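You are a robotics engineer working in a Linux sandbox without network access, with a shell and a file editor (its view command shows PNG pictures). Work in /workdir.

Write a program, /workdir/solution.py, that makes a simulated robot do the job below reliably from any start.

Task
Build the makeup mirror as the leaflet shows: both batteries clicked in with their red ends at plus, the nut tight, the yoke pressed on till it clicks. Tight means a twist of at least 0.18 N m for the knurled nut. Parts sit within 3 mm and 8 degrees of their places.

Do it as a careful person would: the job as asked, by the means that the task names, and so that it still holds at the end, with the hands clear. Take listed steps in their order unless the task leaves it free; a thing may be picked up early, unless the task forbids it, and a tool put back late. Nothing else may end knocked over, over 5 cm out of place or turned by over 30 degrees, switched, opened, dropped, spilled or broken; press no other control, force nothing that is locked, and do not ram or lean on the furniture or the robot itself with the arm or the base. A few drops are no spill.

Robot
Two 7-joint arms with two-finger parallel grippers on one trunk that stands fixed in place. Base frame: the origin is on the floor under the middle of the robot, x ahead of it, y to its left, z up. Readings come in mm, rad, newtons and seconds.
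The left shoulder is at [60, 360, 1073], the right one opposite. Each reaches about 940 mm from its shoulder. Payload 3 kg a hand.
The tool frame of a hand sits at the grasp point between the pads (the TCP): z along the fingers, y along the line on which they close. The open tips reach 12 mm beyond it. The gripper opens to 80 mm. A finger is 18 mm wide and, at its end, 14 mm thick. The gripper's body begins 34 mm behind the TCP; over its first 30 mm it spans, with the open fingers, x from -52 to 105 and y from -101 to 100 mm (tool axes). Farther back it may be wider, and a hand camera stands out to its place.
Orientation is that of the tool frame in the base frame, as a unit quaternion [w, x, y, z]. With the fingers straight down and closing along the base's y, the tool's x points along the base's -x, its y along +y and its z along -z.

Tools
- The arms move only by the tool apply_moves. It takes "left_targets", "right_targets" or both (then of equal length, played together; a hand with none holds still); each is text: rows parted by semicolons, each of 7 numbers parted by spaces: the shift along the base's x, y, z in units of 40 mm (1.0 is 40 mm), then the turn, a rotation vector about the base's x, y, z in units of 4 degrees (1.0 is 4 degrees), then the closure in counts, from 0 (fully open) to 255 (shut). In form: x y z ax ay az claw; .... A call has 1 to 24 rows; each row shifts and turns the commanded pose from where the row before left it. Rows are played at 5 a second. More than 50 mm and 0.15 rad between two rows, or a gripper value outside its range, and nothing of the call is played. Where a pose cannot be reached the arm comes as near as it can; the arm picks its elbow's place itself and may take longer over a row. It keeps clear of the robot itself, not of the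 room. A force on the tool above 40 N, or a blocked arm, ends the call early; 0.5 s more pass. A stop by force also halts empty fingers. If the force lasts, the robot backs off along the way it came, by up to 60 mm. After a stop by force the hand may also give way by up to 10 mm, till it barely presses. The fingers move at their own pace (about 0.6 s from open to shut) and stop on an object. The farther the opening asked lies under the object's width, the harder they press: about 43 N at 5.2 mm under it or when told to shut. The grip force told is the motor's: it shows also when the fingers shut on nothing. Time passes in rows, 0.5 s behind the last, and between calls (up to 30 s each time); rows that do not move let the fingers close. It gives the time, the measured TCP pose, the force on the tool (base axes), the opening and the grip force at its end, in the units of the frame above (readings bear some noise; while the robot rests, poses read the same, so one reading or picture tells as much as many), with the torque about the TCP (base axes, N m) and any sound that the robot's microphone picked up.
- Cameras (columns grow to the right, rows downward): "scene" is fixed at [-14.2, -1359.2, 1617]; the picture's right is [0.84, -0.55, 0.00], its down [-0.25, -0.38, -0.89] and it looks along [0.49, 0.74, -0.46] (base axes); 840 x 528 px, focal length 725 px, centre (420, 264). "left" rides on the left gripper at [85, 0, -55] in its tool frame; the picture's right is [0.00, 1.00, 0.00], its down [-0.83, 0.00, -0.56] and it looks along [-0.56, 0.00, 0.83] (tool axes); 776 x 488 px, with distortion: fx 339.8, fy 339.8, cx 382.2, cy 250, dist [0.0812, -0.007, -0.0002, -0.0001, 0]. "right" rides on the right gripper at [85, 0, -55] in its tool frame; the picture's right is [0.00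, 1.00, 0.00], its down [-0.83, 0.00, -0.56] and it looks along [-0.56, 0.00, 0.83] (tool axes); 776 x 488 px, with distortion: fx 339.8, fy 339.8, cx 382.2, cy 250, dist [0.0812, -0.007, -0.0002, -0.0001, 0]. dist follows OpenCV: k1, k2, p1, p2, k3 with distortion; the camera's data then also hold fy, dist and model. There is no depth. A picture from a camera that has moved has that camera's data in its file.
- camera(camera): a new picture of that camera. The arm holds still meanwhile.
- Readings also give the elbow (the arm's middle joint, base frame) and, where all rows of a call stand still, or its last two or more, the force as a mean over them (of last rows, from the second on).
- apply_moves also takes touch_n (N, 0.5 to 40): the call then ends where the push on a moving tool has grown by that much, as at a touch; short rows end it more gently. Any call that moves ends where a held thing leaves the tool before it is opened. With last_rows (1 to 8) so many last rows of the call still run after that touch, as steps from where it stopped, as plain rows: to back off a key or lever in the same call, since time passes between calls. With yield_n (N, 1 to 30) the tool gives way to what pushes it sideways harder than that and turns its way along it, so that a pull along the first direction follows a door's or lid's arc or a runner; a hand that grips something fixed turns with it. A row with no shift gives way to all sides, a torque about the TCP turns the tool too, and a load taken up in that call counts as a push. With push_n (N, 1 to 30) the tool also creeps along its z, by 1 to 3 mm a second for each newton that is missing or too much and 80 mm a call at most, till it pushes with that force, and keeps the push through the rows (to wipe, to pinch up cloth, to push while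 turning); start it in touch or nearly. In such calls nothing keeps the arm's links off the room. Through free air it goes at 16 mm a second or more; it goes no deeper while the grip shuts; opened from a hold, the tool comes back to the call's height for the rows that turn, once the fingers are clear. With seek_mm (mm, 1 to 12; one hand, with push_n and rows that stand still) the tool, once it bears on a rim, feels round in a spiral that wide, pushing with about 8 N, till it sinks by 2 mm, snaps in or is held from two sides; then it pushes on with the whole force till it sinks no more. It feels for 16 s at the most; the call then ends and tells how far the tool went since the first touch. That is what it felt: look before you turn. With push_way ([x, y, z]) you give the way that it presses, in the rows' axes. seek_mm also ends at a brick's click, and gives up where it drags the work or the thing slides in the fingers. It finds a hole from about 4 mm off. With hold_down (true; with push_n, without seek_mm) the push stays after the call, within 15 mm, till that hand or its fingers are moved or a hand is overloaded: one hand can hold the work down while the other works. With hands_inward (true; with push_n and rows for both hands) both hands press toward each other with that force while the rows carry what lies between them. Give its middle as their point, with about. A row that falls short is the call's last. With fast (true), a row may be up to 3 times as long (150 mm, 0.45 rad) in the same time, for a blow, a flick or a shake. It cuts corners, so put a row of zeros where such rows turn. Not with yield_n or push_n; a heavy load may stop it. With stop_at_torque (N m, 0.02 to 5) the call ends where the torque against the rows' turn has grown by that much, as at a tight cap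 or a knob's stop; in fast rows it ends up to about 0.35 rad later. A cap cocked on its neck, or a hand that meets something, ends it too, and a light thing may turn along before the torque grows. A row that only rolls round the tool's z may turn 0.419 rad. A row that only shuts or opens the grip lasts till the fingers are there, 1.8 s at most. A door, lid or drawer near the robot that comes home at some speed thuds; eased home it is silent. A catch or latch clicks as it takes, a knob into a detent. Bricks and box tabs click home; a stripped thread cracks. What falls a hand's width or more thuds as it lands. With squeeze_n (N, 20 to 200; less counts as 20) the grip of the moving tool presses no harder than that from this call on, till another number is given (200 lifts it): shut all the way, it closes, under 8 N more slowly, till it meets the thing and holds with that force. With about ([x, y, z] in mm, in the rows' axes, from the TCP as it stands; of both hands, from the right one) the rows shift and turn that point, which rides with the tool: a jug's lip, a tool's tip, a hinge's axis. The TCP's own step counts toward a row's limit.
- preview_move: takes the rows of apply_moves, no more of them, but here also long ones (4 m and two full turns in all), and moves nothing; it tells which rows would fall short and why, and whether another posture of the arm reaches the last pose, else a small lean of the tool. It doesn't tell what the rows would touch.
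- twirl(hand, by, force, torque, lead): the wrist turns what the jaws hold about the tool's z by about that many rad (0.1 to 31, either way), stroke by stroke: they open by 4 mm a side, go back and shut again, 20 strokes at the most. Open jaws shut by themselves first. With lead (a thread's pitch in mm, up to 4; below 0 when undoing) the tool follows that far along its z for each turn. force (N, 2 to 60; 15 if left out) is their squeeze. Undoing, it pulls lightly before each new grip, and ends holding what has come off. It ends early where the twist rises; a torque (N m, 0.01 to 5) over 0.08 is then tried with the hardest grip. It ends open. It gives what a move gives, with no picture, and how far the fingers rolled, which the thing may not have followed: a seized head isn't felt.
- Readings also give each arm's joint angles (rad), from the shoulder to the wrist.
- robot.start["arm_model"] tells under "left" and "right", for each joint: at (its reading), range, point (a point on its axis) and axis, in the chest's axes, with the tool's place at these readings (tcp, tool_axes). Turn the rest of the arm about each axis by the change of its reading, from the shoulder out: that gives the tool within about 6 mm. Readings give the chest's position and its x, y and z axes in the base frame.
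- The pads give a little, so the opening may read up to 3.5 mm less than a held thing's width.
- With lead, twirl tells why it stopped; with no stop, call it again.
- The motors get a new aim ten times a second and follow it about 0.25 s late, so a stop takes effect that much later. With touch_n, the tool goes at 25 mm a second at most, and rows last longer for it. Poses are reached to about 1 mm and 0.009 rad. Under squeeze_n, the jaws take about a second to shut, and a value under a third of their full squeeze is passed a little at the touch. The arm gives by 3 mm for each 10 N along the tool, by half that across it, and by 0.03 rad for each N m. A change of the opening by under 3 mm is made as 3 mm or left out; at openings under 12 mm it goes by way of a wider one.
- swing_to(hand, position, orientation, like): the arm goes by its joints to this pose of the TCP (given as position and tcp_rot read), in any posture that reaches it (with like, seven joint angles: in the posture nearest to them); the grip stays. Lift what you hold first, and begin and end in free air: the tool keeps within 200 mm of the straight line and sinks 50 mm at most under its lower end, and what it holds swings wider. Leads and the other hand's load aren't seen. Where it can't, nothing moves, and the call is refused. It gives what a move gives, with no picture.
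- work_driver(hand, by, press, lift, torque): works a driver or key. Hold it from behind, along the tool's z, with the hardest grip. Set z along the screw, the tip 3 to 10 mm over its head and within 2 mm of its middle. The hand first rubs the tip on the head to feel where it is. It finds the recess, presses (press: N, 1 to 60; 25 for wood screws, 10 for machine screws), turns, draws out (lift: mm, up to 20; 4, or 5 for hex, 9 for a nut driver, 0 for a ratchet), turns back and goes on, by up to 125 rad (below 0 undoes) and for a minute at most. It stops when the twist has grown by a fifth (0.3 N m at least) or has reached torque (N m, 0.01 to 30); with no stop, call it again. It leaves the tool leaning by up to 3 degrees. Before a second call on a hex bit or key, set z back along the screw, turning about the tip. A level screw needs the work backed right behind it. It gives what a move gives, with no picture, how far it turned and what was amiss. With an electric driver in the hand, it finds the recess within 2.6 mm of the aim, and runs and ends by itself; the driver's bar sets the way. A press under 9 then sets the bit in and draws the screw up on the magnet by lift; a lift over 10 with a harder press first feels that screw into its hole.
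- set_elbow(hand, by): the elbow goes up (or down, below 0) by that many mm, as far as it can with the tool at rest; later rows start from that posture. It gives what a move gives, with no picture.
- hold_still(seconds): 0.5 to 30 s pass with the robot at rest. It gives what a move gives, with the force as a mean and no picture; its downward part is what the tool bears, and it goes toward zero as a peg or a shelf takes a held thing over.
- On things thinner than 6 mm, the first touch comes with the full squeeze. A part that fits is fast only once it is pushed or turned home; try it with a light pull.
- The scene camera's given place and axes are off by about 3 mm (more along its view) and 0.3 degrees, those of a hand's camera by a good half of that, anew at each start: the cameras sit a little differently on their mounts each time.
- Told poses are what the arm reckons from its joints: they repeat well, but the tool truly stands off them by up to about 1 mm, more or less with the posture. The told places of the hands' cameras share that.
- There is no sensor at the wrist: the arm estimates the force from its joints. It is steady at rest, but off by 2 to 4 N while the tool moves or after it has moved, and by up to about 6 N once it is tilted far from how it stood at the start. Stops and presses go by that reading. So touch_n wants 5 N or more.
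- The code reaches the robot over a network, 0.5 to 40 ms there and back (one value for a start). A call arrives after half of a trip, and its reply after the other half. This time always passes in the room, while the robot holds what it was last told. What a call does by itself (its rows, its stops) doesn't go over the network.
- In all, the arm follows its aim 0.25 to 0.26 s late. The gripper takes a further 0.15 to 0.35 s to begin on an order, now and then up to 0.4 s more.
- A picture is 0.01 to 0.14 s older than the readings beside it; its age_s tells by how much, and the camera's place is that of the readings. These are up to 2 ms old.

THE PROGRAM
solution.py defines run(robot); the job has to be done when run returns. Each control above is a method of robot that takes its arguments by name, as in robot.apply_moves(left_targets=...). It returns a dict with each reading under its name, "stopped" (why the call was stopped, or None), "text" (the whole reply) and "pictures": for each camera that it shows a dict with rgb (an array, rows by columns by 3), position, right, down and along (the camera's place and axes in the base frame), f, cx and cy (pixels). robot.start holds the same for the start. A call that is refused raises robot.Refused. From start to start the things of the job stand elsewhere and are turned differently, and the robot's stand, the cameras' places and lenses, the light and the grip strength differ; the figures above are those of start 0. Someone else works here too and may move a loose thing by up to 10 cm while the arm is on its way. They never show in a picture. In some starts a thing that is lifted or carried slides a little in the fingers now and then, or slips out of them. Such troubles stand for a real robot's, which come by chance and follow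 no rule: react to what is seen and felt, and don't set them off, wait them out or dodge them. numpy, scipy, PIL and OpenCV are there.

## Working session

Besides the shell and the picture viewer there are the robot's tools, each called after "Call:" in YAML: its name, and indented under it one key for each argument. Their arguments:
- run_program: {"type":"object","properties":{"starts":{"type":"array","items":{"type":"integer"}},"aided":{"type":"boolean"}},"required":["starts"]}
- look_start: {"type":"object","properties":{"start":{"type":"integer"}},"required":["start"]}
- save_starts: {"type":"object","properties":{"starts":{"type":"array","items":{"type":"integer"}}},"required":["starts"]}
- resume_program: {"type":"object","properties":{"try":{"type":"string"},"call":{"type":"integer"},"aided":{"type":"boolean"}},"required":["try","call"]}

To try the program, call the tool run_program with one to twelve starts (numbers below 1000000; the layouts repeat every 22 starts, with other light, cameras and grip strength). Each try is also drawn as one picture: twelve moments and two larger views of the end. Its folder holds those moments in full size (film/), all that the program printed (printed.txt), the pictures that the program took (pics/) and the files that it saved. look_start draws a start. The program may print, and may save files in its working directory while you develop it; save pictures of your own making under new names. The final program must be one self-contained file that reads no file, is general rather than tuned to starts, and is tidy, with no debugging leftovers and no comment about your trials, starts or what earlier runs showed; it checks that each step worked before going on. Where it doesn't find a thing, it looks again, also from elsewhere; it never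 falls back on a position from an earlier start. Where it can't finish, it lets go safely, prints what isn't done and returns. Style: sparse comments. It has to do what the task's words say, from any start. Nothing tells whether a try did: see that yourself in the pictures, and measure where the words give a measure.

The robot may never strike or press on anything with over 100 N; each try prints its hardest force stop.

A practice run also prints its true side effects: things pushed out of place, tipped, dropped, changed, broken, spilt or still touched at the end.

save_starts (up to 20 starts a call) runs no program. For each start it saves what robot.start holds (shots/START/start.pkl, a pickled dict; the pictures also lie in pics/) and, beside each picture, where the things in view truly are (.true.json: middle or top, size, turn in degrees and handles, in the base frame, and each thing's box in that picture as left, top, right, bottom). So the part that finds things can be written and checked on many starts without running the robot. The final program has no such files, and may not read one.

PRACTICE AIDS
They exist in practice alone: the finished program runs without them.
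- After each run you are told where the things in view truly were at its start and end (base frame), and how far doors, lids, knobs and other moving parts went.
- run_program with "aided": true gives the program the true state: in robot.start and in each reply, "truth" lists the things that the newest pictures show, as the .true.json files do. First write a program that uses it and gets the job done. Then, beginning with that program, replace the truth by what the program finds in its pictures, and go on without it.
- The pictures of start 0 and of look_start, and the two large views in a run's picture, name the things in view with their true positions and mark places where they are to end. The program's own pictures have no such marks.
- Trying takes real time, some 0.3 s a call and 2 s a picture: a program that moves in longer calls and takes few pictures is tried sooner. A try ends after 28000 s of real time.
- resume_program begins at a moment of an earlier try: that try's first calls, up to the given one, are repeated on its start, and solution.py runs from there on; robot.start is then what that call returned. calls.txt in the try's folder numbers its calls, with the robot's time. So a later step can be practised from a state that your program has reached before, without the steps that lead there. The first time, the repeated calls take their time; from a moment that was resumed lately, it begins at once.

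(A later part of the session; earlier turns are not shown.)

```bash
cd /workdir; cat dev/src/d_job.py | sed -n 450,880p; cat dev/src/e_run.py; cat dev/src/x1.py
```

```text
                self.aim, arm.opening = pose, 0
                self.travel(lifted(pose, 70), pose)
                self.lost.update((key, pushed))
                arm.go(lifted(pose, 25), step=20, touch_n=10)
                arm.go(pose, step=5, within=1.2, touch_n=10)
                arm.move(shifted(pose, shift), 5, touch_n=14 if pushed == key else 25)
                self.loose[pushed] = shifted(self.loose[pushed], (arm.pose - pose)[:3, 3] - 10 * unit(shift))
                arm.move(shifted(arm.pose, -6 * unit(shift)))
                arm.rise(60)
                break
        self.lost.add(key)
        raise Trouble(f"the {kind(key)} could not be gripped where it was")

    def plan_slide(self, goal):
        """The cost and the grip on a post of the head's rest that is easiest for sliding it to the goal."""
        points, own = self.obstacles("head", "head rest"), np.r_[SKINS["head rest"], SKINS["head"]]
        rest = self.loose["head rest"]
        return min((Plan(sum(self.effort(self.right, T @ grip, 27, points, apply(T, own), 1.5) for T in (rest, goal)), grip)
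                    for grip in POST_GRIPS), key=first)

    def slide_rest(self, goal):
        """Slides the head's rest over the table, with the head if that is on it."""
        self.use(self.right)
        arm, loaded = self.right, "head" in self.loose
        cost, grip = self.plan_slide(goal)
        if cost == math.inf:
            raise Trouble("the head's rest is out of reach")
        self.lost.update(["head"] * loaded)
        back = stand(0, 0, -45)
        self.aim, arm.opening = self.loose["head rest"] @ grip, OPEN
        self.travel(self.aim @ back, self.aim, goal @ grip, goal @ grip @ back)
        self.measure("head rest", arm.look(), 15)
        self.lost.add("head rest")
        pose = frame((*self.loose["head rest"][:2, 3], LAID_OUT["head"].pose[2, 3]),
                     turn(Z, heading(self.loose["head rest"][:, 0])))
        try:
            arm.opening = 27
            arm.go(pose @ grip @ stand(0, 0, -20), step=10, within=1.2)
            arm.go(pose @ grip, step=5, within=1.2, touch_n=10)
            if abs(arm.jaws(0) - 17) > 3:
                raise Trouble("the grip on the head's rest failed")
            arm.go(shifted(frame((*goal[:2, 3], pose[2, 3]), turn(Z, heading(goal[:, 0]))) @ grip, 0.5 * Z), step=8)
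            self.loose["head rest"] = arm.pose @ inv(grip)
        finally:
            # The inner finger has to get out from under the head before it rises.
            arm.jaws(22)
            arm.move(shifted(arm.pose, -20 * unit(arm.pose[:3, 2] * (1, 1, 0.1))), 7)
            arm.move(arm.pose @ stand(0, 0, -35), 10)
        arm.jaws(OPEN)
        self.measure("head rest", arm.look(), 20)
        self.note("head" if loaded else "head rest", self.loose["head rest"])

    def pull_rest(self, targets):
        """Slides the head's rest toward the robot, no farther than the hand needs to take the head."""
        rest = self.loose["head rest"]
        if self.rest_home is None:
            self.rest_home = rest
        nearby = cKDTree(self.obstacles("head", "head rest")[:, :2])
        inward, options = unit((self.right.shoulder - rest[:3, 3]) * (1, 1, 0)), [(math.inf, None)]
        for distance, aside in itertools.product(range(30, 221, 15), (0, -25, 25, -50, 50)):
            goal = shifted(rest, distance * turn(Z, aside) @ inward)
            swept = np.concatenate([apply(shifted(rest, k * (goal - rest)[:3, 3]), SKINS["head rest"]) for k in (0.3, 0.65, 1)])
            if nearby.query(swept[:, :2])[0].min() > 12 and self.plan_slide(goal)[0] < math.inf:
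                self.loose["head rest"] = goal
                options.append((self.plan_fetch("head", goal, targets).cost, goal))
                self.loose["head rest"] = rest
                if options[-1][0] < 10:
                    break
        goal = min(options, key=first)[1]
        if goal is None:
            raise Trouble("the head is out of reach")
        log('rest goes by', f1((goal - rest)[:2, 3]), len(options))  #D
        self.slide_rest(goal)

    def fetch(self, keys, seats):
        """Has the right hand take one of the parts, so that it can be put at one of the seats in the base."""
        targets = [self.base @ seat for seat in seats]
        if self.held:
            self.look()
            if self.arm is self.right and self.grip.fits and self.choose(targets) is not None:
                return
            self.put_aside()
        self.locate(keys)
        for moves_left in (3, 2, 1, 0):
            self.use(self.right)
            (_, grip), key = min(((self.plan_fetch(key, self.loose[key], targets), key) for key in keys),
                                 key=lambda option: option[0].cost)
            if grip:
                return self.pick(key, grip)
            if moves_left and key == "head" and gap(self.loose[key], self.loose["head rest"])[0] < 5:
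                self.pull_rest(targets)
            elif moves_left:
                self.bring_closer(key, targets)
        raise Trouble(f"the {kind(key)} cannot be gripped where it is")

    def align(self, seats, above, aside=0.0):
        """Brings the held part exactly over one of its seats, that much above it; gives the seat and the hand's pose there.

        It comes by way of a spot higher up and that far aside, and looks at the base before it goes down."""
        arm, name, clearance = self.arm, kind(self.held), self.gauge(self.arm, self.load)

        def lookout(pose):
            spots = [shifted(pose, (above + 22) * Z + aside * turn(Z, heading(pose[:, 0]) + angle) @ X)
                     for angle in (180, 135, -135, 90, -90)]
            return max(spots, key=lambda T: min(clearance(T), arm.slack(T) + 10, 20))

        target = self.choose([self.base @ seat for seat in seats])
        if target is None:
            raise Trouble(f"the {name} cannot be put on as it is held")
        seat, pose, off = inv(self.base) @ target, target @ inv(self.hold), (arm.pose @ self.hold - target)[:3, 3]
        self.aim = pose
        if name in ROUND and norm(off[:2]) < 5 and off[2] < above - 8:
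            return seat, shifted(arm.pose, -off[2] * Z)
        for _ in range(3):
            self.travel(lookout(pose), pose)
            if name == "battery":
                arm.go(shifted(pose, (above + 22) * Z), step=20)
            self.check_base(self.see_base())
            before, pose = pose, self.base @ seat @ inv(self.hold)
            if max(gap(before, pose)) < 5:
                break
        if gap(arm.pose, pose)[1] > 10:
            self.travel(lookout(pose), pose)
        arm.go(shifted(pose, (above + 22) * Z), step=20)
        arm.go(shifted(pose, (above + 8) * Z), step=20, touch_n=10)
        arm.go(shifted(pose, above * Z), step=20, within=1.0, touch_n=10)
        return seat, pose

    def hover(self, over):
        """Brings the empty hand a little above a pose."""
        arm = self.right
        if max(gap(arm.pose, over)) > 25:
            arm.opening = 56
            self.travel(shifted(over, 30 * Z))
        else:
            arm.rise(max(10, over[2, 3] - arm.pose[2, 3] + 5))
        arm.go(shifted(over, 14 * Z), within=1)

    def press_home(self):
        """Presses on what is below with the shut fingertips; tells whether it clicked."""
        arm = self.right
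        arm.jaws(0)
        arm.lower(17, 6, 2)
        arm.press()
        log('click', arm.clicked, 'height %.1f' % arm.pose[2, 3])  #D
        arm.rise(15)
        return arm.clicked

    def recover(self):
        """Frees the hand after a mishap, and notes the pose that it was after and a part that it has lost."""
        arm = self.arm
        arm.reading = self.robot.hold_still(seconds=1.0)
        if self.aim is not None and not (self.slipped and self.grip.fits):
            self.mishaps.append(self.aim)
        if self.slipped:
            key = self.release(0)
            self.loose[key] = frame((*self.loose[key][:2, 3], TABLE))
        if not self.held:
            arm.jaws(min(OPEN, arm.width + 14))
        if arm.pose[2, 3] < TABLE + 260:
            arm.move(shifted(arm.pose, (10 if self.held in ROUND else 30) * Z) if self.held else lifted(arm.pose, 30), 10)

    def start_afresh(self):
        self.arm.untwist()
        if self.held:
            self.put_aside()

    def let_go(self):
        """Empties the hand: onto a free place if it can, else onto whatever is below."""
        try:
            self.put_aside()
        except Trouble:
            self.recover()
        if self.held:
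            self.arm.lower(self.arm.pose[2, 3] - TABLE, 7)
            self.release(18)
            self.arm.rise(45)


# ---------------------------------------------------------------- the steps

PITCH = 1.75
TWIST = 0.3
PRESSING = dict(push_n=20, push_way=[0, 0, -1])


class Job(Handler):
    def __init__(self, robot):
        super().__init__(robot)
        self.rest_home, self.idle_twists = None, []

    def set_base(self):
        """Reads the base, and shifts or turns it a little where the hand could not work on it."""
        if self.held and self.held not in BATTERIES:
            self.put_aside()
        self.read_base()
        if self.has("cover") or self.handy(self.base, self.obstacles("base"), 3):
            return
        if self.held:
            self.put_aside()
        points, base = self.obstacles("base"), self.base
        nearby = cKDTree(points[:, :2])
        for x, y, angle in sorted(grid_of(range(-160, 161, 10), range(-160, 161, 10), range(-45, 46, 5)),
                                  key=lambda v: norm(v * (1, 1, 1.5))):
            place = frame(base[:3, 3] + (x, y, 0), turn(Z, angle) @ base[:3, :3])
            if nearby.query(place[:2, 3])[0] > 75 and self.handy(place, points, 16) and self.is_bare(place[:3, 3], 75):
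                log('base goes by', x, y, angle)  #D
                grip = self.plan_fetch("base", base, [place]).grip
                if grip:
                    self.pick("base", grip)
                    self.put_down(place, [place])
                    return self.read_base()
                break
        raise Trouble("the base is out of reach")

    def click_in(self, slot):
        """Presses a battery into its clips; one that lies aslant, on an end wall, is pressed toward its high end."""
        arm, expected = self.right, self.base @ shifted(slot, 5 * Z)
        self.hover(self.base @ slot @ grip_at(7, 10, -12, math.copysign(90, slot[1, 3])))
        view = arm.look()
        view.cover.append((ROD + BLADE, self.base))
        T, share = best(fit(BATTERY, expected @ spin, [view], np.array([2, 0.5, 1.5, 0.1, 3, 1]))
                        for spin in spins(Y, (0, -9, 9)))
        log('level %.2f' % share, f1(six_of(inv(expected) @ T)))  #D
        if share < 0.38:
            raise Trouble("the battery is not on its clips")
        if abs(T[2, 0]) > math.sin(math.radians(5)):
            arm.go(shifted(arm.pose, math.copysign(10, T[2, 0]) * self.base[:3, 0] + 2 * Z), within=1)
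        self.press_home()

    def put_battery(self):
        arm, keys = self.right, [key for key in BATTERIES if key in self.loose or key in self.lost or key == self.held]
        taken = [T[1, 3] for name, T in self.fitted if name == "battery"]
        slots = [stand(0, y, PARTS["battery"].seat) for y in (-SLOT, SLOT) if y not in taken]
        if not self.held:
            self.locate(keys)
        key, slot = next(((key, slot) for key in keys for slot in slots if self.lies_on(key, slot, 10, 16)), (None, None))
        if key is None:
            seats = [shifted(slot, 11 * Z) @ spin for slot in slots for spin in ROLLED]
            in_the_way = [key for key in keys if key in self.loose and self.off_base(key) < 4]
            self.fetch(in_the_way or keys, seats)
            slot = stand(0, self.align(seats, 5, 35)[0][1, 3].round(), PARTS["battery"].seat)
            wedge_test(self, slot)  #D
            arm.lower(14, 6, 2)
            key = self.release(8)
        self.click_in(slot)
        arm.opening = OPEN
        arm.rise(50)
        view = arm.look()
        self.check_seat(key, slot, view)
        minus, plus = (view.sample("red", apply(self.base @ slot, grid_of((15 * end, 19 * end), 0, 0))) for end in SIDES)
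        log('red ends', f2((minus, plus)))  #D
        if minus > plus + 0.3:
            self.lost.add(key)
            raise Trouble("the battery lies the wrong way round")
        self.count_in(key, slot)

    def thread_on(self, name):
        """Lowers the cover, the column or the nut over the rod; the nut stays on top of the thread."""
        arm, height = self.right, PARTS[name].seat + (10 if name == "nut" else 0)
        seat = stand(0, 0, height)
        self.locate([name])
        if not self.lies_on(name, seat):
            seats = [seat @ spin for spin in ANY_YAW]
            self.fetch([name], seats)
            pose = self.align(seats, 113 - height, 110 if name == "cover" else 0)[1]
            self.set_in(pose)
            if name == "nut" and arm.pose[2, 3] < pose[2, 3] - 4.5:
                # Only its underside catches on the thread.
                self.hold = self.first_hold = self.hold @ FLIPS["nut"]
                arm.rise(36, 6)
                raise Trouble("the nut is upside down")
            self.release(18)
            arm.rise(124 - height)
            arm.jaws(OPEN)
        self.check_seat(name, seat, self.see_base())
        self.count_in(name, seat)

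    def grip_nut(self, yaw):
        """Winds the wrist back and grips the nut, noting what the free hand reads for no twist."""
        arm, nut = self.right, self.fitted[-1][1]
        arm.spin((yaw - tilt_and_yaw(arm.pose)[1] + 20) % 360 - 20)
        self.idle_twists.append(arm.twist)
        arm.go(stand(*self.base[:2, 3], TABLE + nut[2, 3] + 14, hand(yaw)), within=1)
        self.idle_twists.append(arm.twist)
        if abs(arm.jaws(0) - PARTS["nut"].grips[0].width) > 2.5:
            raise Trouble("the grip on the nut failed")

    def stroke_nut(self, yaw, firmly):
        """Turns the nut by one stroke of the wrist; tells whether it may have reached its seat."""
        arm, nut, seat = self.right, self.fitted[-1][1], PARTS["nut"].seat
        self.grip_nut(yaw)
        stopped = arm.spin(-280, 5, stop_at_torque=TWIST, **PRESSING) if firmly else arm.spin(-280)
        angle = (yaw - tilt_and_yaw(arm.pose)[1] + 20) % 360 - 20
        nut[2, 3] = max(seat, nut[2, 3] - PITCH * angle / 360)
        arm.jaws(44)
        log('turned %.0f' % angle, 'to %.1f' % nut[2, 3])  #D
        if stopped and "torque" not in stopped:
            raise Trouble(stopped)
        return bool(stopped) or nut[2, 3] == seat

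    def wring_nut(self, yaw):
        """Turns the nut on in small steps; tells whether the twist, as a mean over four of them, has reached TWIST."""
        arm, twists, tight = self.right, [], False
        self.grip_nut(yaw)
        while len(twists) < 14 and not tight:
            stopped = arm.spin(-4, hold_down=True, **PRESSING)
            if stopped:
                raise Trouble(stopped)
            twists.append(arm.twist - np.mean(self.idle_twists))
            tight = sum(twists[-4:]) > 4 * TWIST
        arm.jaws(44)
        log('turned %.0f' % (4 * len(twists)), 'wrung', f2(twists), 'idle %.2f %.2f' % (np.mean(self.idle_twists), np.std(self.idle_twists)))  #D
        return tight

    def screw_nut(self):
        """Runs the nut down, then tightens it while pressing the base onto the table."""
        arm, nut, seat = self.right, self.fitted[-1][1], PARTS["nut"].seat
        yaw = heading(self.base[:3, 3] - arm.shoulder) - arm.roll_range[0] - 20
        arm.opening = 44
        self.travel(stand(*self.base[:2, 3], TABLE + 140, hand(yaw)))
        self.check_base(arm.look())
        note_nut(self)  #D
        while nut[2, 3] > seat + 2.4:
            self.stroke_nut(yaw, False)
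        tight = any(self.stroke_nut(yaw, True) and self.wring_nut(yaw) for _ in range(6))
        arm.rise(45)
        arm.jaws(OPEN)
        view = arm.look()
        note_nut(self)  #D
        self.check_base(view)
        fits = [fit(NUT, self.base @ stand(0, 0, seat + up), [view], np.array([0.5, 0.5, 3, 0.5, 0.5, 0.1]))
                for up in (0, 5, 10)]
        height = (inv(self.base) @ best(fits)[0])[2, 3]
        log('nut height %.1f' % height, 'tight', tight)  #D
        if height > seat + 3:
            nut[2, 3] = height
        if height > seat + 3 or not tight:
            raise Trouble("the nut is not tight")

    def put_yoke(self):
        arm, seats = self.right, [shifted(spin, PARTS["yoke"].seat * Z) for spin in HALF_TURN]
        if not self.held:
            self.locate(["yoke"])
        seat = next((seat for seat in seats if self.lies_on("yoke", seat, 6)), None)
        if seat is None:
            self.fetch(["yoke"], seats)
            seat, pose = self.align(seats, 19)
            self.set_in(pose)
            self.release(18)
            self.loose["base"] = shifted(self.base, (arm.pose - pose)[:3, 3] * (0.5, 0.5, 0))
        overs = [self.base @ seat @ grip_at(32.5, 0, yaw=yaw) for yaw in (-21, 21, 159, 201)]
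        self.hover(min((over for over in overs if arm.slack(over) > -10),
                       key=lambda over: gap(over, arm.pose)[1], default=overs[0]))
        clicked = self.press_home()
        arm.rise(70)
        arm.jaws(OPEN)
        self.check_seat("yoke", seat, arm.look())
        if not clicked:
            raise Trouble("the yoke did not click")
        self.count_in("yoke", seat)

    def put_head(self):
        arm, seats = self.right, [shifted(spin, PARTS["head"].seat * Z) for spin in HALF_TURN]
        self.locate(["head"])
        seat = next((seat for seat in seats if self.lies_on("head", seat)), None)
        if seat is None:
            self.fetch(["head"], seats)
            seat, pose = self.align(seats, 20)
            self.set_in(pose, 4)
            self.release(30)
            arm.rise(45)
            arm.jaws(OPEN)
        self.check_seat("head", seat, self.see_base())
        self.count_in("head", seat)

    def put_rest_back(self):
        if self.rest_home is not None:
            self.locate(["head rest"])
            if self.loose["head rest"][:3, 0] @ self.rest_home[:3, 0] < 0:
                self.rest_home = self.rest_home @ HALF_TURN[1]
            self.slide_rest(self.rest_home)
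            distance, angle = gap(self.loose["head rest"], self.rest_home)
            if distance > 25 or angle > 15:
                raise Trouble("the head's rest is not back in its place")

    def attempt(self, title, step):
        """Tries a step till it works, freeing the hand and looking again after each mishap."""
        for failures in range(10):
            self.aim = None
            try:
                if failures in (4, 7):
                    self.start_afresh()
                if "base" in self.lost and step not in (self.set_base, self.let_go, self.park):
                    self.set_base()
                step()
                return True
            except (Trouble, self.robot.Refused) as trouble:
                print(f"{title}: {str(trouble).partition(';')[0]}")
                log('TROUBLE', title, trouble)  #D
                self.recover()
        return False

    def steps(self):
        return [("looking over the table", self.survey), ("readying the base", self.set_base),
                ("the first battery", self.put_battery), ("the second battery", self.put_battery),
                *[(f"the {name}", functools.partial(self.thread_on, name)) for name in ROUND],
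                ("tightening the nut", self.screw_nut), ("reading the blade", self.read_base), ("the yoke", self.put_yoke),
                ("the mirror head", self.put_head), ("putting the head's rest back", self.put_rest_back)]


def work(job, steps):
    try:
        while steps and job.attempt(*steps[0]):
            save_state(job, steps[0][0])  #D
            steps.pop(0)
    except Exception as error:
        print(f"{steps[0][0]}: {error!r}")
        log(traceback.format_exc())  #D
    if steps:
        save_state(job, 'gave up')  #D
        print("Not done:", ", ".join(title for title, _ in steps))
    else:
        print("The mirror is built.")
    if job.held:
        job.attempt("letting go", job.let_go)
    job.attempt("clearing the hand", job.park)


def run(robot):
    job = Job(robot)
    work(job, job.steps())

def run(robot):
    robot=Counting(robot); job=Job(robot); t=_time.time()
    rng=np.random.default_rng(int(abs(robot.start['right_position'][0])*10)+SEED)
    for n in STRESS: DROPS.setdefault(n,[]).append(rng.uniform(*SPAN))
    for n in WEDGE: WEDGES.append((n,rng.uniform(20,85)*rng.choice(SIDES),rng.uniform(4,11)))
    try: work(job, job.steps()[:STEPS])
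    except Exception: log(traceback.format_exc()); print(traceback.format_exc()[-400:])
    log('real time %.0f'%(_time.time()-t)); dump()
STRESS=(); WEDGE=(0,1); STEPS=4; SEED=1; SPAN=(0.2,0.9)
```

```bash
cd /workdir; cp solution.py dev/final_v10c.py; python3 -m pyflakes solution.py 2>/dev/null; grep -n "log(\|note_pose\|note_fit\|drop_test\|wedge_test\|save_state\|open(" solution.py; tail -30 solution.py; head -20 solution.py
```

```text
399:    r, g, b = cv2.split(np.log((smooth + 4) / np.float32(wood + 4)))
                print(f"{title}: {str(trouble).partition(';')[0]}")
                self.recover()
        return False

    def steps(self):
        return [("looking over the table", self.survey), ("readying the base", self.set_base),
                ("the first battery", self.put_battery), ("the second battery", self.put_battery),
                *[(f"the {name}", functools.partial(self.thread_on, name)) for name in ROUND],
                ("tightening the nut", self.screw_nut), ("reading the blade", self.read_base), ("the yoke", self.put_yoke),
                ("the mirror head", self.put_head), ("putting the head's rest back", self.put_rest_back)]


def work(job, steps):
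    try:
        while steps and job.attempt(*steps[0]):
            steps.pop(0)
    except Exception as error:
        print(f"{steps[0][0]}: {error!r}")
    if steps:
        print("Not done:", ", ".join(title for title, _ in steps))
    else:
        print("The mirror is built.")
    if job.held:
        job.attempt("letting go", job.let_go)
    job.attempt("clearing the hand", job.park)


def run(robot):
    job = Job(robot)
    work(job, job.steps())
import collections
import functools
import itertools
import math
import re
from dataclasses import dataclass

import cv2
import numpy as np
from scipy import ndimage
from scipy.spatial import cKDTree
from scipy.spatial.transform import Rotation as Rot

X, Y, Z = np.eye(3)
SIDES = (-1, 1)
TABLE = 740.0
inv = np.linalg.inv
norm = np.linalg.norm
```

Call:
run_program:
  starts: [3001,3002,3003,3004,3005,3006,3007,3008,3009,3010,3011]

```text
start 3001: the program ran to its end; ended at 566 s after 406 calls; force stops 0; side effects: none; picture: runs/072_start3001/film.png
truly, at the start (base frame, mm): mirror base middle [770.0, 76.0, 794.0], turned -2.0 degrees; battery cover middle [753.0, 308.0, 759.0], turned -115.0 degrees; column middle [672.0, -52.0, 752.0], turned -177.0 degrees; mirror head middle [730.0, -387.0, 813.0], turned -94.0 degrees; battery middle [555.0, 45.0, 755.0], turned -78.0 degrees; battery middle [598.0, 54.0, 755.0], turned 102.0 degrees; knurled nut middle [594.0, 298.0, 746.0], turned 47.0 degrees; yoke middle [586.0, -416.0, 797.0], turned -89.0 degrees; mirror rest middle [730.0, -387.0, 779.0], turned -94.0 degrees; yoke rest middle [586.0, -416.0, 752.0], turned -89.0 degrees; battery rest middle [576.0, 50.0, 746.0], turned -78.0 degrees
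truly, at the end (base frame, mm): mirror base middle [722.0, 27.0, 794.0], turned 1.0 degrees; battery cover middle [722.0, 27.0, 775.0], turned -66.0 degrees; column middle [722.0, 28.0, 807.0], turned 169.0 degrees; mirror head middle [721.0, 27.0, 919.0], turned -177.0 degrees; battery middle [722.0, 0.0, 767.0], turned 2.0 degrees; battery middle [721.0, 54.0, 767.0], turned 1.0 degrees; knurled nut middle [722.0, 27.0, 826.0], turned -42.0 degrees; yoke middle [722.0, 27.0, 880.0], turned 3.0 degrees; yoke rest middle [587.0, -415.0, 752.0], turned -95.0 degrees; mirror rest middle [730.0, -387.0, 779.0], turned -94.0 degrees
The mirror is built.

start 3002: the program ran to its end; ended at 479 s after 324 calls; force stops 0; side effects: none; picture: runs/072_start3002/film.png
truly, at the start (base frame, mm): mirror base middle [738.0, -208.0, 794.0], turned 2.0 degrees; battery cover middle [781.0, 87.0, 759.0], turned 95.0 degrees; column middle [643.0, -235.0, 752.0], turned 101.0 degrees; mirror head middle [847.0, -400.0, 813.0], turned -98.0 degrees; battery middle [571.0, 15.0, 755.0], turned -94.0 degrees; battery middle [615.0, 12.0, 755.0], turned 86.0 degrees; knurled nut middle [667.0, 197.0, 746.0], turned 63.0 degrees; yoke middle [610.0, -363.0, 797.0], turned -118.0 degrees; battery rest middle [593.0, 14.0, 746.0], turned -94.0 degrees; yoke rest middle [610.0, -363.0, 752.0], turned -118.0 degrees
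truly, at the end (base frame, mm): mirror base middle [739.0, -208.0, 794.0], turned 3.0 degrees; battery cover middle [739.0, -208.0, 775.0], turned 128.0 degrees; column middle [739.0, -208.0, 807.0], turned 102.0 degrees; mirror head middle [739.0, -208.0, 919.0], turned 4.0 degrees; battery middle [740.0, -235.0, 767.0], turned 3.0 degrees; battery middle [738.0, -181.0, 767.0], turned 3.0 degrees; knurled nut middle [739.0, -208.0, 826.0], turned 7.0 degrees; yoke middle [739.0, -208.0, 880.0], turned -177.0 degrees; yoke rest middle [609.0, -363.0, 752.0], turned -120.0 degrees
the nut: the nut is not where it was
The mirror is built.

start 3003: the program ran to its end; ended at 543 s after 382 calls; force stops 2, the hardest at 44 N; side effects: none; picture: runs/072_start3003/film.png
truly, at the start (base frame, mm): mirror base middle [691.0, -214.0, 794.0], turned -147.0 degrees; battery cover middle [500.0, -159.0, 759.0], turned 17.0 degrees; column middle [675.0, 206.0, 752.0], turned 72.0 degrees; mirror head middle [704.0, -482.0, 813.0], turned -88.0 degrees; battery middle [586.0, 113.0, 755.0], turned -106.0 degrees; battery middle [629.0, 101.0, 755.0], turned 74.0 degrees; knurled nut middle [576.0, 224.0, 746.0], turned -29.0 degrees; yoke middle [542.0, -436.0, 797.0], turned -104.0 degrees; yoke rest middle [542.0, -436.0, 752.0], turned -104.0 degrees; battery rest middle [607.0, 107.0, 746.0], turned -106.0 degrees; mirror rest middle [704.0, -482.0, 779.0], turned -88.0 degrees
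truly, at the end (base frame, mm): mirror base middle [695.0, -213.0, 794.0], turned -167.0 degrees; battery cover middle [696.0, -213.0, 775.0], turned -75.0 degrees; column middle [695.0, -213.0, 807.0], turned -21.0 degrees; mirror head middle [695.0, -213.0, 919.0], turned 14.0 degrees; battery middle [701.0, -240.0, 767.0], turned -167.0 degrees; battery middle [689.0, -187.0, 767.0], turned -166.0 degrees; knurled nut middle [695.0, -213.0, 826.0], turned -107.0 degrees; yoke middle [695.0, -213.0, 880.0], turned -166.0 degrees; yoke rest middle [543.0, -436.0, 752.0], turned -109.0 degrees; mirror rest middle [703.0, -482.0, 779.0], turned -88.0 degrees
the second battery: stopped in row 23 (right hand): the held thing left the tool
the cover: the cover is not where it was
The mirror is built.

start 3004: the program ran to its end; ended at 507 s after 341 calls; force stops 0; side effects: none; picture: runs/072_start3004/film.png
truly, at the start (base frame, mm): mirror base middle [698.0, -190.0, 794.0], turned -177.0 degrees; battery cover middle [699.0, 260.0, 759.0], turned -6.0 degrees; column middle [637.0, -59.0, 752.0], turned -178.0 degrees; mirror head middle [695.0, -435.0, 813.0], turned -62.0 degrees; battery middle [629.0, 99.0, 755.0], turned -119.0 degrees; battery middle [667.0, 78.0, 755.0], turned 61.0 degrees; knurled nut middle [525.0, 221.0, 746.0], turned 68.0 degrees; yoke middle [525.0, -286.0, 797.0], turned -98.0 degrees; yoke rest middle [525.0, -286.0, 752.0], turned -98.0 degrees; mirror rest middle [695.0, -435.0, 779.0], turned -62.0 degrees; battery rest middle [648.0, 89.0, 746.0], turned -119.0 degrees
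truly, at the end (base frame, mm): mirror base middle [730.0, -183.0, 794.0], turned 167.0 degrees; battery cover middle [729.0, -182.0, 775.0], turned -153.0 degrees; column middle [729.0, -182.0, 807.0], turned 124.0 degrees; mirror head middle [730.0, -182.0, 919.0], turned -11.0 degrees; battery middle [736.0, -156.0, 767.0], turned 167.0 degrees; battery middle [724.0, -209.0, 767.0], turned 166.0 degrees; knurled nut middle [730.0, -183.0, 826.0], turned -4.0 degrees; yoke middle [730.0, -183.0, 880.0], turned -11.0 degrees; mirror rest middle [695.0, -435.0, 779.0], turned -62.0 degrees; yoke rest middle [525.0, -286.0, 752.0], turned -102.0 degrees
the first battery: the base is not where it was
The mirror is built.

start 3005: the program ran to its end; ended at 563 s after 420 calls; force stops 0; side effects: none; picture: runs/072_start3005/film.png
truly, at the start (base frame, mm): mirror base middle [781.0, -97.0, 794.0], turned -90.0 degrees; battery cover middle [860.0, 74.0, 759.0], turned 101.0 degrees; column middle [631.0, 170.0, 752.0], turned -17.0 degrees; mirror head middle [842.0, -460.0, 813.0], turned -58.0 degrees; battery middle [633.0, 33.0, 755.0], turned -62.0 degrees; battery middle [672.0, 53.0, 755.0], turned 118.0 degrees; knurled nut middle [678.0, 314.0, 746.0], turned -11.0 degrees; yoke middle [627.0, -371.0, 797.0], turned -58.0 degrees; battery rest middle [653.0, 43.0, 746.0], turned -62.0 degrees; yoke rest middle [627.0, -371.0, 752.0], turned -58.0 degrees
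truly, at the end (base frame, mm): mirror base middle [742.0, -115.0, 794.0], turned -95.0 degrees; battery cover middle [742.0, -115.0, 775.0], turned 69.0 degrees; column middle [742.0, -115.0, 807.0], turned -37.0 degrees; mirror head middle [742.0, -115.0, 919.0], turned -94.0 degrees; knurled nut middle [742.0, -115.0, 826.0], turned -47.0 degrees; yoke middle [742.0, -115.0, 880.0], turned -94.0 degrees; yoke rest middle [627.0, -371.0, 752.0], turned -61.0 degrees
the nut: stopped in row 9 (left hand): the held thing left the tool
The mirror is built.

start 3006: the program ran to its end; ended at 458 s after 314 calls; force stops 0; side effects: none; picture: runs/072_start3006/film.png
truly, at the start (base frame, mm): mirror base middle [772.0, -267.0, 794.0], turned 180.0 degrees; battery cover middle [603.0, -152.0, 759.0], turned -88.0 degrees; column middle [784.0, -86.0, 752.0], turned 49.0 degrees; mirror head middle [832.0, -477.0, 813.0], turned -90.0 degrees; battery middle [693.0, 65.0, 755.0], turned -126.0 degrees; battery middle [729.0, 39.0, 755.0], turned 54.0 degrees; knurled nut middle [562.0, 210.0, 746.0], turned 111.0 degrees; yoke middle [629.0, -481.0, 797.0], turned -60.0 degrees; yoke rest middle [629.0, -481.0, 752.0], turned -60.0 degrees; battery rest middle [711.0, 52.0, 746.0], turned -126.0 degrees
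truly, at the end (base frame, mm): mirror base middle [773.0, -267.0, 794.0], turned 179.0 degrees; battery cover middle [773.0, -267.0, 775.0], turned 105.0 degrees; column middle [772.0, -266.0, 807.0], turned 32.0 degrees; mirror head middle [774.0, -267.0, 919.0], turned 1.0 degrees; battery middle [772.0, -294.0, 767.0], turned 178.0 degrees; battery middle [773.0, -240.0, 767.0], turned 178.0 degrees; knurled nut middle [773.0, -267.0, 826.0], turned 49.0 degrees; yoke middle [773.0, -267.0, 880.0], turned 1.0 degrees; yoke rest middle [629.0, -481.0, 752.0], turned -62.0 degrees
The mirror is built.

start 3007: the program ran to its end; ended at 494 s after 348 calls; force stops 0; side effects: none; picture: runs/072_start3007/film.png
truly, at the start (base frame, mm): mirror base middle [641.0, -152.0, 794.0], turned -47.0 degrees; battery cover middle [662.0, 231.0, 759.0], turned -174.0 degrees; column middle [655.0, 125.0, 752.0], turned 28.0 degrees; mirror head middle [775.0, -482.0, 813.0], turned -65.0 degrees; battery middle [530.0, 31.0, 755.0], turned -79.0 degrees; battery middle [573.0, 39.0, 755.0], turned 101.0 degrees; knurled nut middle [535.0, 230.0, 746.0], turned 130.0 degrees; yoke middle [609.0, -336.0, 797.0], turned -109.0 degrees; yoke rest middle [609.0, -336.0, 752.0], turned -109.0 degrees; battery rest middle [552.0, 35.0, 746.0], turned -79.0 degrees; mirror rest middle [775.0, -482.0, 779.0], turned -65.0 degrees
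truly, at the end (base frame, mm): mirror base middle [722.0, -174.0, 794.0], turned -63.0 degrees; battery cover middle [722.0, -174.0, 775.0], turned 123.0 degrees; column middle [722.0, -174.0, 807.0], turned 8.0 degrees; mirror head middle [722.0, -175.0, 919.0], turned -62.0 degrees; battery middle [746.0, -162.0, 767.0], turned -64.0 degrees; battery middle [698.0, -186.0, 767.0], turned -64.0 degrees; knurled nut middle [722.0, -174.0, 826.0], turned 83.0 degrees; yoke middle [722.0, -174.0, 880.0], turned -63.0 degrees; yoke rest middle [609.0, -336.0, 752.0], turned -112.0 degrees
readying the base: the base is not where it was
The mirror is built.

start 3008: the program ran to its end; ended at 684 s after 466 calls; force stops 0; side effects: none; picture: runs/072_start3008/film.png
truly, at the start (base frame, mm): mirror base middle [803.0, -191.0, 794.0], turned -25.0 degrees; battery cover middle [805.0, 113.0, 759.0], turned 173.0 degrees; column middle [594.0, -128.0, 752.0], turned 48.0 degrees; mirror head middle [883.0, -429.0, 813.0], turned -120.0 degrees; battery middle [648.0, 1.0, 755.0], turned -81.0 degrees; battery middle [692.0, 8.0, 755.0], turned 99.0 degrees; knurled nut middle [693.0, 162.0, 746.0], turned 55.0 degrees; yoke middle [696.0, -511.0, 797.0], turned -107.0 degrees; battery rest middle [670.0, 5.0, 746.0], turned -81.0 degrees
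truly, at the end (base frame, mm): mirror base middle [795.0, -200.0, 794.0], turned -21.0 degrees; battery cover middle [795.0, -200.0, 775.0], turned -160.0 degrees; column middle [795.0, -200.0, 807.0], turned 27.0 degrees; mirror head middle [796.0, -200.0, 919.0], turned 160.0 degrees; knurled nut middle [795.0, -200.0, 826.0], turned -9.0 degrees; yoke middle [795.0, -200.0, 880.0], turned -20.0 degrees; yoke rest middle [696.0, -512.0, 752.0], turned -112.0 degrees
the cover: stopped in row 5 (right hand): the held thing left the tool
the cover: stopped in row 1 (right hand): the held thing left the tool
the cover: stopped in row 4 (right hand): the held thing left the tool
The mirror is built.

start 3009: the program ran to its end; ended at 542 s after 410 calls; force stops 0; side effects: none; picture: runs/072_start3009/film.png
truly, at the start (base frame, mm): mirror base middle [808.0, -117.0, 794.0], turned -160.0 degrees; battery cover middle [803.0, 77.0, 759.0], turned 129.0 degrees; column middle [684.0, 318.0, 752.0], turned 145.0 degrees; mirror head middle [894.0, -333.0, 813.0], turned -116.0 degrees; battery middle [611.0, 38.0, 755.0], turned -67.0 degrees; battery middle [652.0, 55.0, 755.0], turned 113.0 degrees; knurled nut middle [736.0, 288.0, 746.0], turned 11.0 degrees; yoke middle [615.0, -342.0, 797.0], turned -104.0 degrees; battery rest middle [631.0, 47.0, 746.0], turned -67.0 degrees; yoke rest middle [615.0, -342.0, 752.0], turned -104.0 degrees
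truly, at the end (base frame, mm): mirror base middle [777.0, -169.0, 794.0], turned -171.0 degrees; battery cover middle [776.0, -170.0, 775.0], turned 154.0 degrees; column middle [777.0, -169.0, 807.0], turned 110.0 degrees; mirror head middle [777.0, -169.0, 919.0], turned -171.0 degrees; knurled nut middle [777.0, -169.0, 826.0], turned -42.0 degrees; yoke middle [777.0, -169.0, 880.0], turned -171.0 degrees; yoke rest middle [614.0, -342.0, 752.0], turned -110.0 degrees
readying the base: the base is not where it was
The mirror is built.

start 3010: the program ran to its end; ended at 551 s after 381 calls; force stops 0; side effects: none; picture: runs/072_start3010/film.png
truly, at the start (base frame, mm): mirror base middle [716.0, -262.0, 794.0], turned -121.0 degrees; battery cover middle [728.0, 106.0, 759.0], turned 170.0 degrees; column middle [622.0, 82.0, 752.0], turned 12.0 degrees; mirror head middle [841.0, -520.0, 813.0], turned -79.0 degrees; battery middle [679.0, -38.0, 755.0], turned -126.0 degrees; battery middle [715.0, -64.0, 755.0], turned 54.0 degrees; knurled nut middle [621.0, 222.0, 746.0], turned 83.0 degrees; yoke middle [668.0, -481.0, 797.0], turned -88.0 degrees; yoke rest middle [668.0, -481.0, 752.0], turned -88.0 degrees; battery rest middle [697.0, -51.0, 746.0], turned -126.0 degrees
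truly, at the end (base frame, mm): mirror base middle [717.0, -260.0, 794.0], turned -137.0 degrees; battery cover middle [717.0, -259.0, 775.0], turned 123.0 degrees; column middle [716.0, -260.0, 807.0], turned -47.0 degrees; mirror head middle [717.0, -260.0, 919.0], turned -138.0 degrees; battery middle [735.0, -280.0, 767.0], turned -138.0 degrees; battery middle [699.0, -240.0, 767.0], turned -138.0 degrees; knurled nut middle [717.0, -260.0, 826.0], turned 22.0 degrees; yoke middle [717.0, -260.0, 880.0], turned -137.0 degrees; yoke rest middle [667.0, -481.0, 752.0], turned -90.0 degrees
the nut: stopped in row 5 (right hand): the held thing left the tool
the nut: stopped in row 6 (right hand): the held thing left the tool
The mirror is built.

start 3011: the program ran to its end; ended at 455 s after 316 calls; force stops 0; side effects: none; picture: runs/072_start3011/film.png
truly, at the start (base frame, mm): mirror base middle [777.0, -179.0, 794.0], turned -93.0 degrees; battery cover middle [776.0, 5.0, 759.0], turned -39.0 degrees; column middle [749.0, 159.0, 752.0], turned -171.0 degrees; mirror head middle [775.0, -379.0, 813.0], turned -102.0 degrees; battery middle [590.0, 42.0, 755.0], turned -63.0 degrees; battery middle [629.0, 62.0, 755.0], turned 117.0 degrees; knurled nut middle [670.0, 221.0, 746.0], turned -30.0 degrees; yoke middle [573.0, -418.0, 797.0], turned -90.0 degrees; battery rest middle [609.0, 52.0, 746.0], turned -63.0 degrees
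truly, at the end (base frame, mm): mirror base middle [758.0, -178.0, 794.0], turned -104.0 degrees; battery cover middle [759.0, -177.0, 775.0], turned -67.0 degrees; column middle [758.0, -177.0, 807.0], turned 86.0 degrees; mirror head middle [758.0, -178.0, 919.0], turned -101.0 degrees; battery middle [784.0, -184.0, 767.0], turned -105.0 degrees; battery middle [732.0, -171.0, 767.0], turned -104.0 degrees; knurled nut middle [758.0, -178.0, 826.0], turned -144.0 degrees; yoke middle [758.0, -178.0, 880.0], turned -101.0 degrees; yoke rest middle [572.0, -418.0, 752.0], turned -91.0 degrees
The mirror is built.
```

```bash
cd /workdir; cmp solution.py dev/final_v10c.py && echo same; cat dev/batt.py; cat dev/nut.py | head -40; ls runs | tail -12; ls runs/072_start3005
```

```text
same
import sys,glob,cv2,numpy as np
tiles=[]
for d in sorted(glob.glob('runs/%s_start*'%sys.argv[1])):
    best=None
    for p in sorted(glob.glob(d+'/pics/*_right.png')):
        im=cv2.imread(p); b,g,r=[c.astype(float) for c in cv2.split(cv2.GaussianBlur(im,(0,0),1))]
        m=((b>1.35*r+10)&(b>1.15*g)).astype(np.uint8)
        n,l,s,c=cv2.connectedComponentsWithStats(m)
        big=[i for i in range(1,n) if s[i,4]>900]
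        if len(big)>=2:
            best=(p,im,c[big].mean(0))
    if best is None: print(d,'none'); continue
    p,im,c=best; print(p)
    t=cv2.getRectSubPix(im,(380,300),(float(c[0]),float(c[1])))
    cv2.putText(t,d[-4:],(5,22),0,0.7,(0,255,255),2); tiles.append(t)
while len(tiles)%4: tiles.append(np.zeros_like(tiles[0]))
cv2.imwrite('/tmp/batt_%s.png'%sys.argv[1],np.vstack([np.hstack(tiles[i:i+4]) for i in range(0,len(tiles),4)]))
import glob,re,sys
for d in sorted(glob.glob('runs/%s_start*'%sys.argv[1])):
    t=open(d+'/log.txt').read()
    rel=[float(x) for x in re.findall(r'nut rel (\d+)',t)]
    if len(rel)<2: print(d,'no nut'); continue
    seg=t[t.index('nut rel'):t.rindex('nut rel')+40]; out=[]; hand=0; b0=None
    for l in seg.splitlines():
        m=re.search(r'\] turned (-?\d+)(.*)',l)
        if m:
            hand+=int(m[1])
            if hand>1700: out.append(m[1]+(m[2] if 'wrung' in l else ''))
        m=re.search(r'nut (?:now|rel) (\d+) base (\S+)',l)
        if m:
            true=float(m[1])-rel[0]; true+=360*round((hand-true)/360); b0=float(m[2]) if b0 is None else b0
            if hand>1600: out.append('[%d b%d]'%(true,(b0-float(m[2])+180)%360-180))
    print(d[5:],' '.join(out), 'CRACK' if 'crack' in t else '')
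071_start166
072_start3001
072_start3002
072_start3003
072_start3004
072_start3005
072_start3006
072_start3007
072_start3008
072_start3009
072_start3010
072_start3011
calls.txt
film
film.png
pics
printed.txt
solution.py
```

```bash
cd /workdir; OMP_NUM_THREADS=1 timeout 300 python3 dev/batt.py 072; ls -la /tmp/batt_072.png
```

```text
runs/072_start3001/pics/141_right.png
runs/072_start3002/pics/095_right.png
runs/072_start3003/pics/138_right.png
runs/072_start3004/pics/125_right.png
runs/072_start3005/pics/180_right.png
runs/072_start3006/pics/091_right.png
runs/072_start3007/pics/148_right.png
runs/072_start3008/pics/132_right.png
runs/072_start3009/pics/115_right.png
runs/072_start3010/pics/090_right.png
runs/072_start3011/pics/132_right.png
-rw-r--r-- 1 agent agent 1574593 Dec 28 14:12 /tmp/batt_072.png
```

View /tmp/batt_072.png

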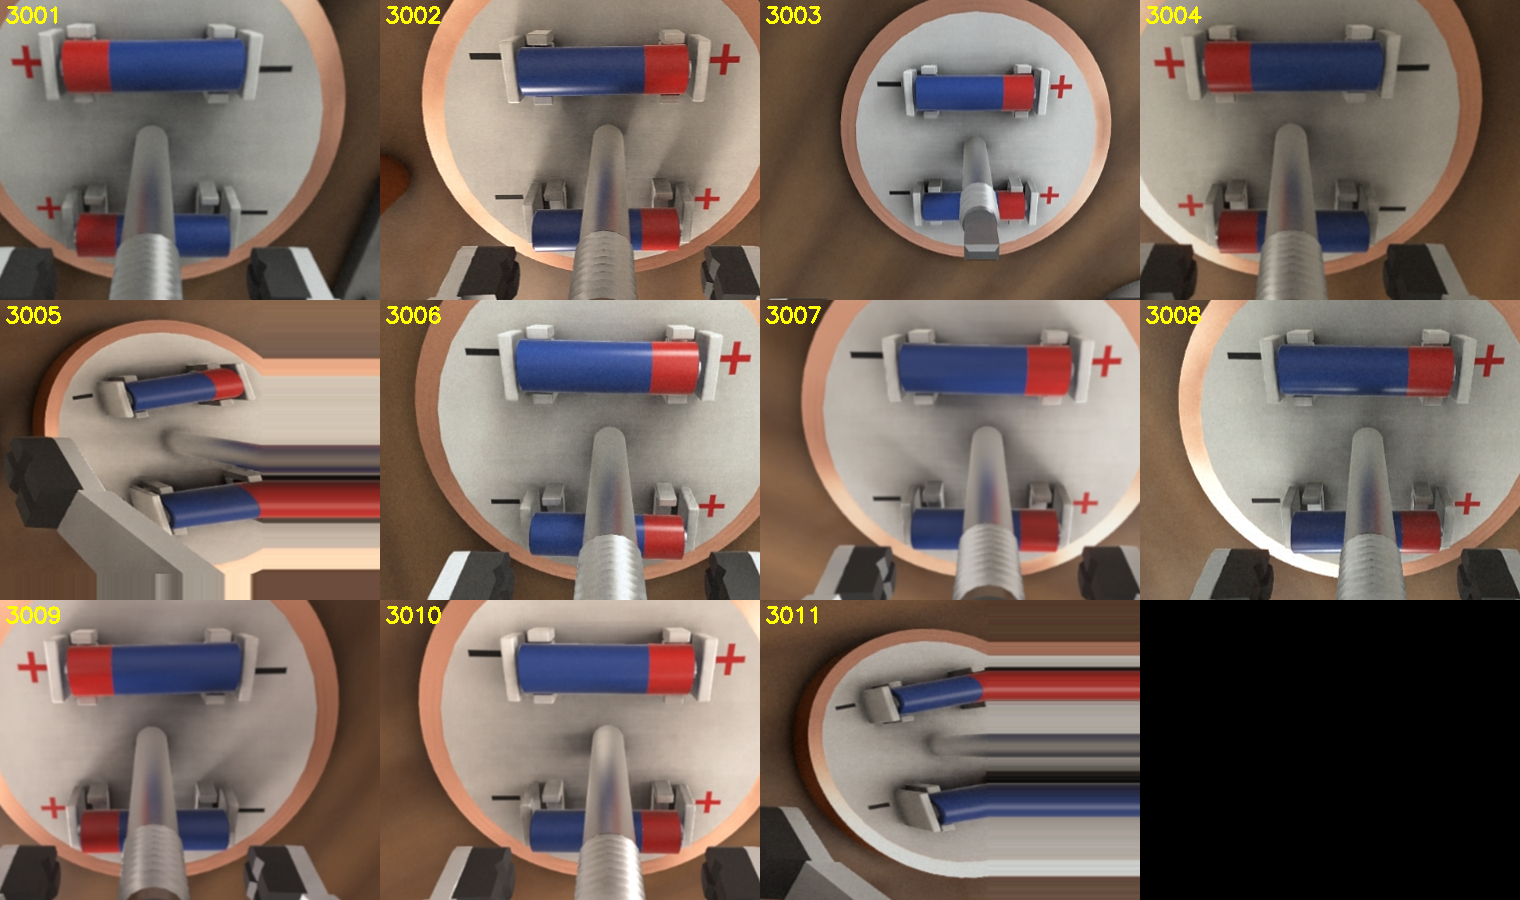

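```bash
cd /workdir; for s in 3001 3005 3008; do echo $s; grep -n -i "click\|crack\|thud" runs/072_start$s/calls.txt | cut -c1-200 | head -12; done; head -5 runs/072_start3001/calls.txt | cut -c1-300
```

```text
3001
3005
3008
1 2.0 s apply_moves
2 2.0 s camera
3 2.1 s preview_move
4 5.6 s apply_moves
5 7.2 s apply_moves
```

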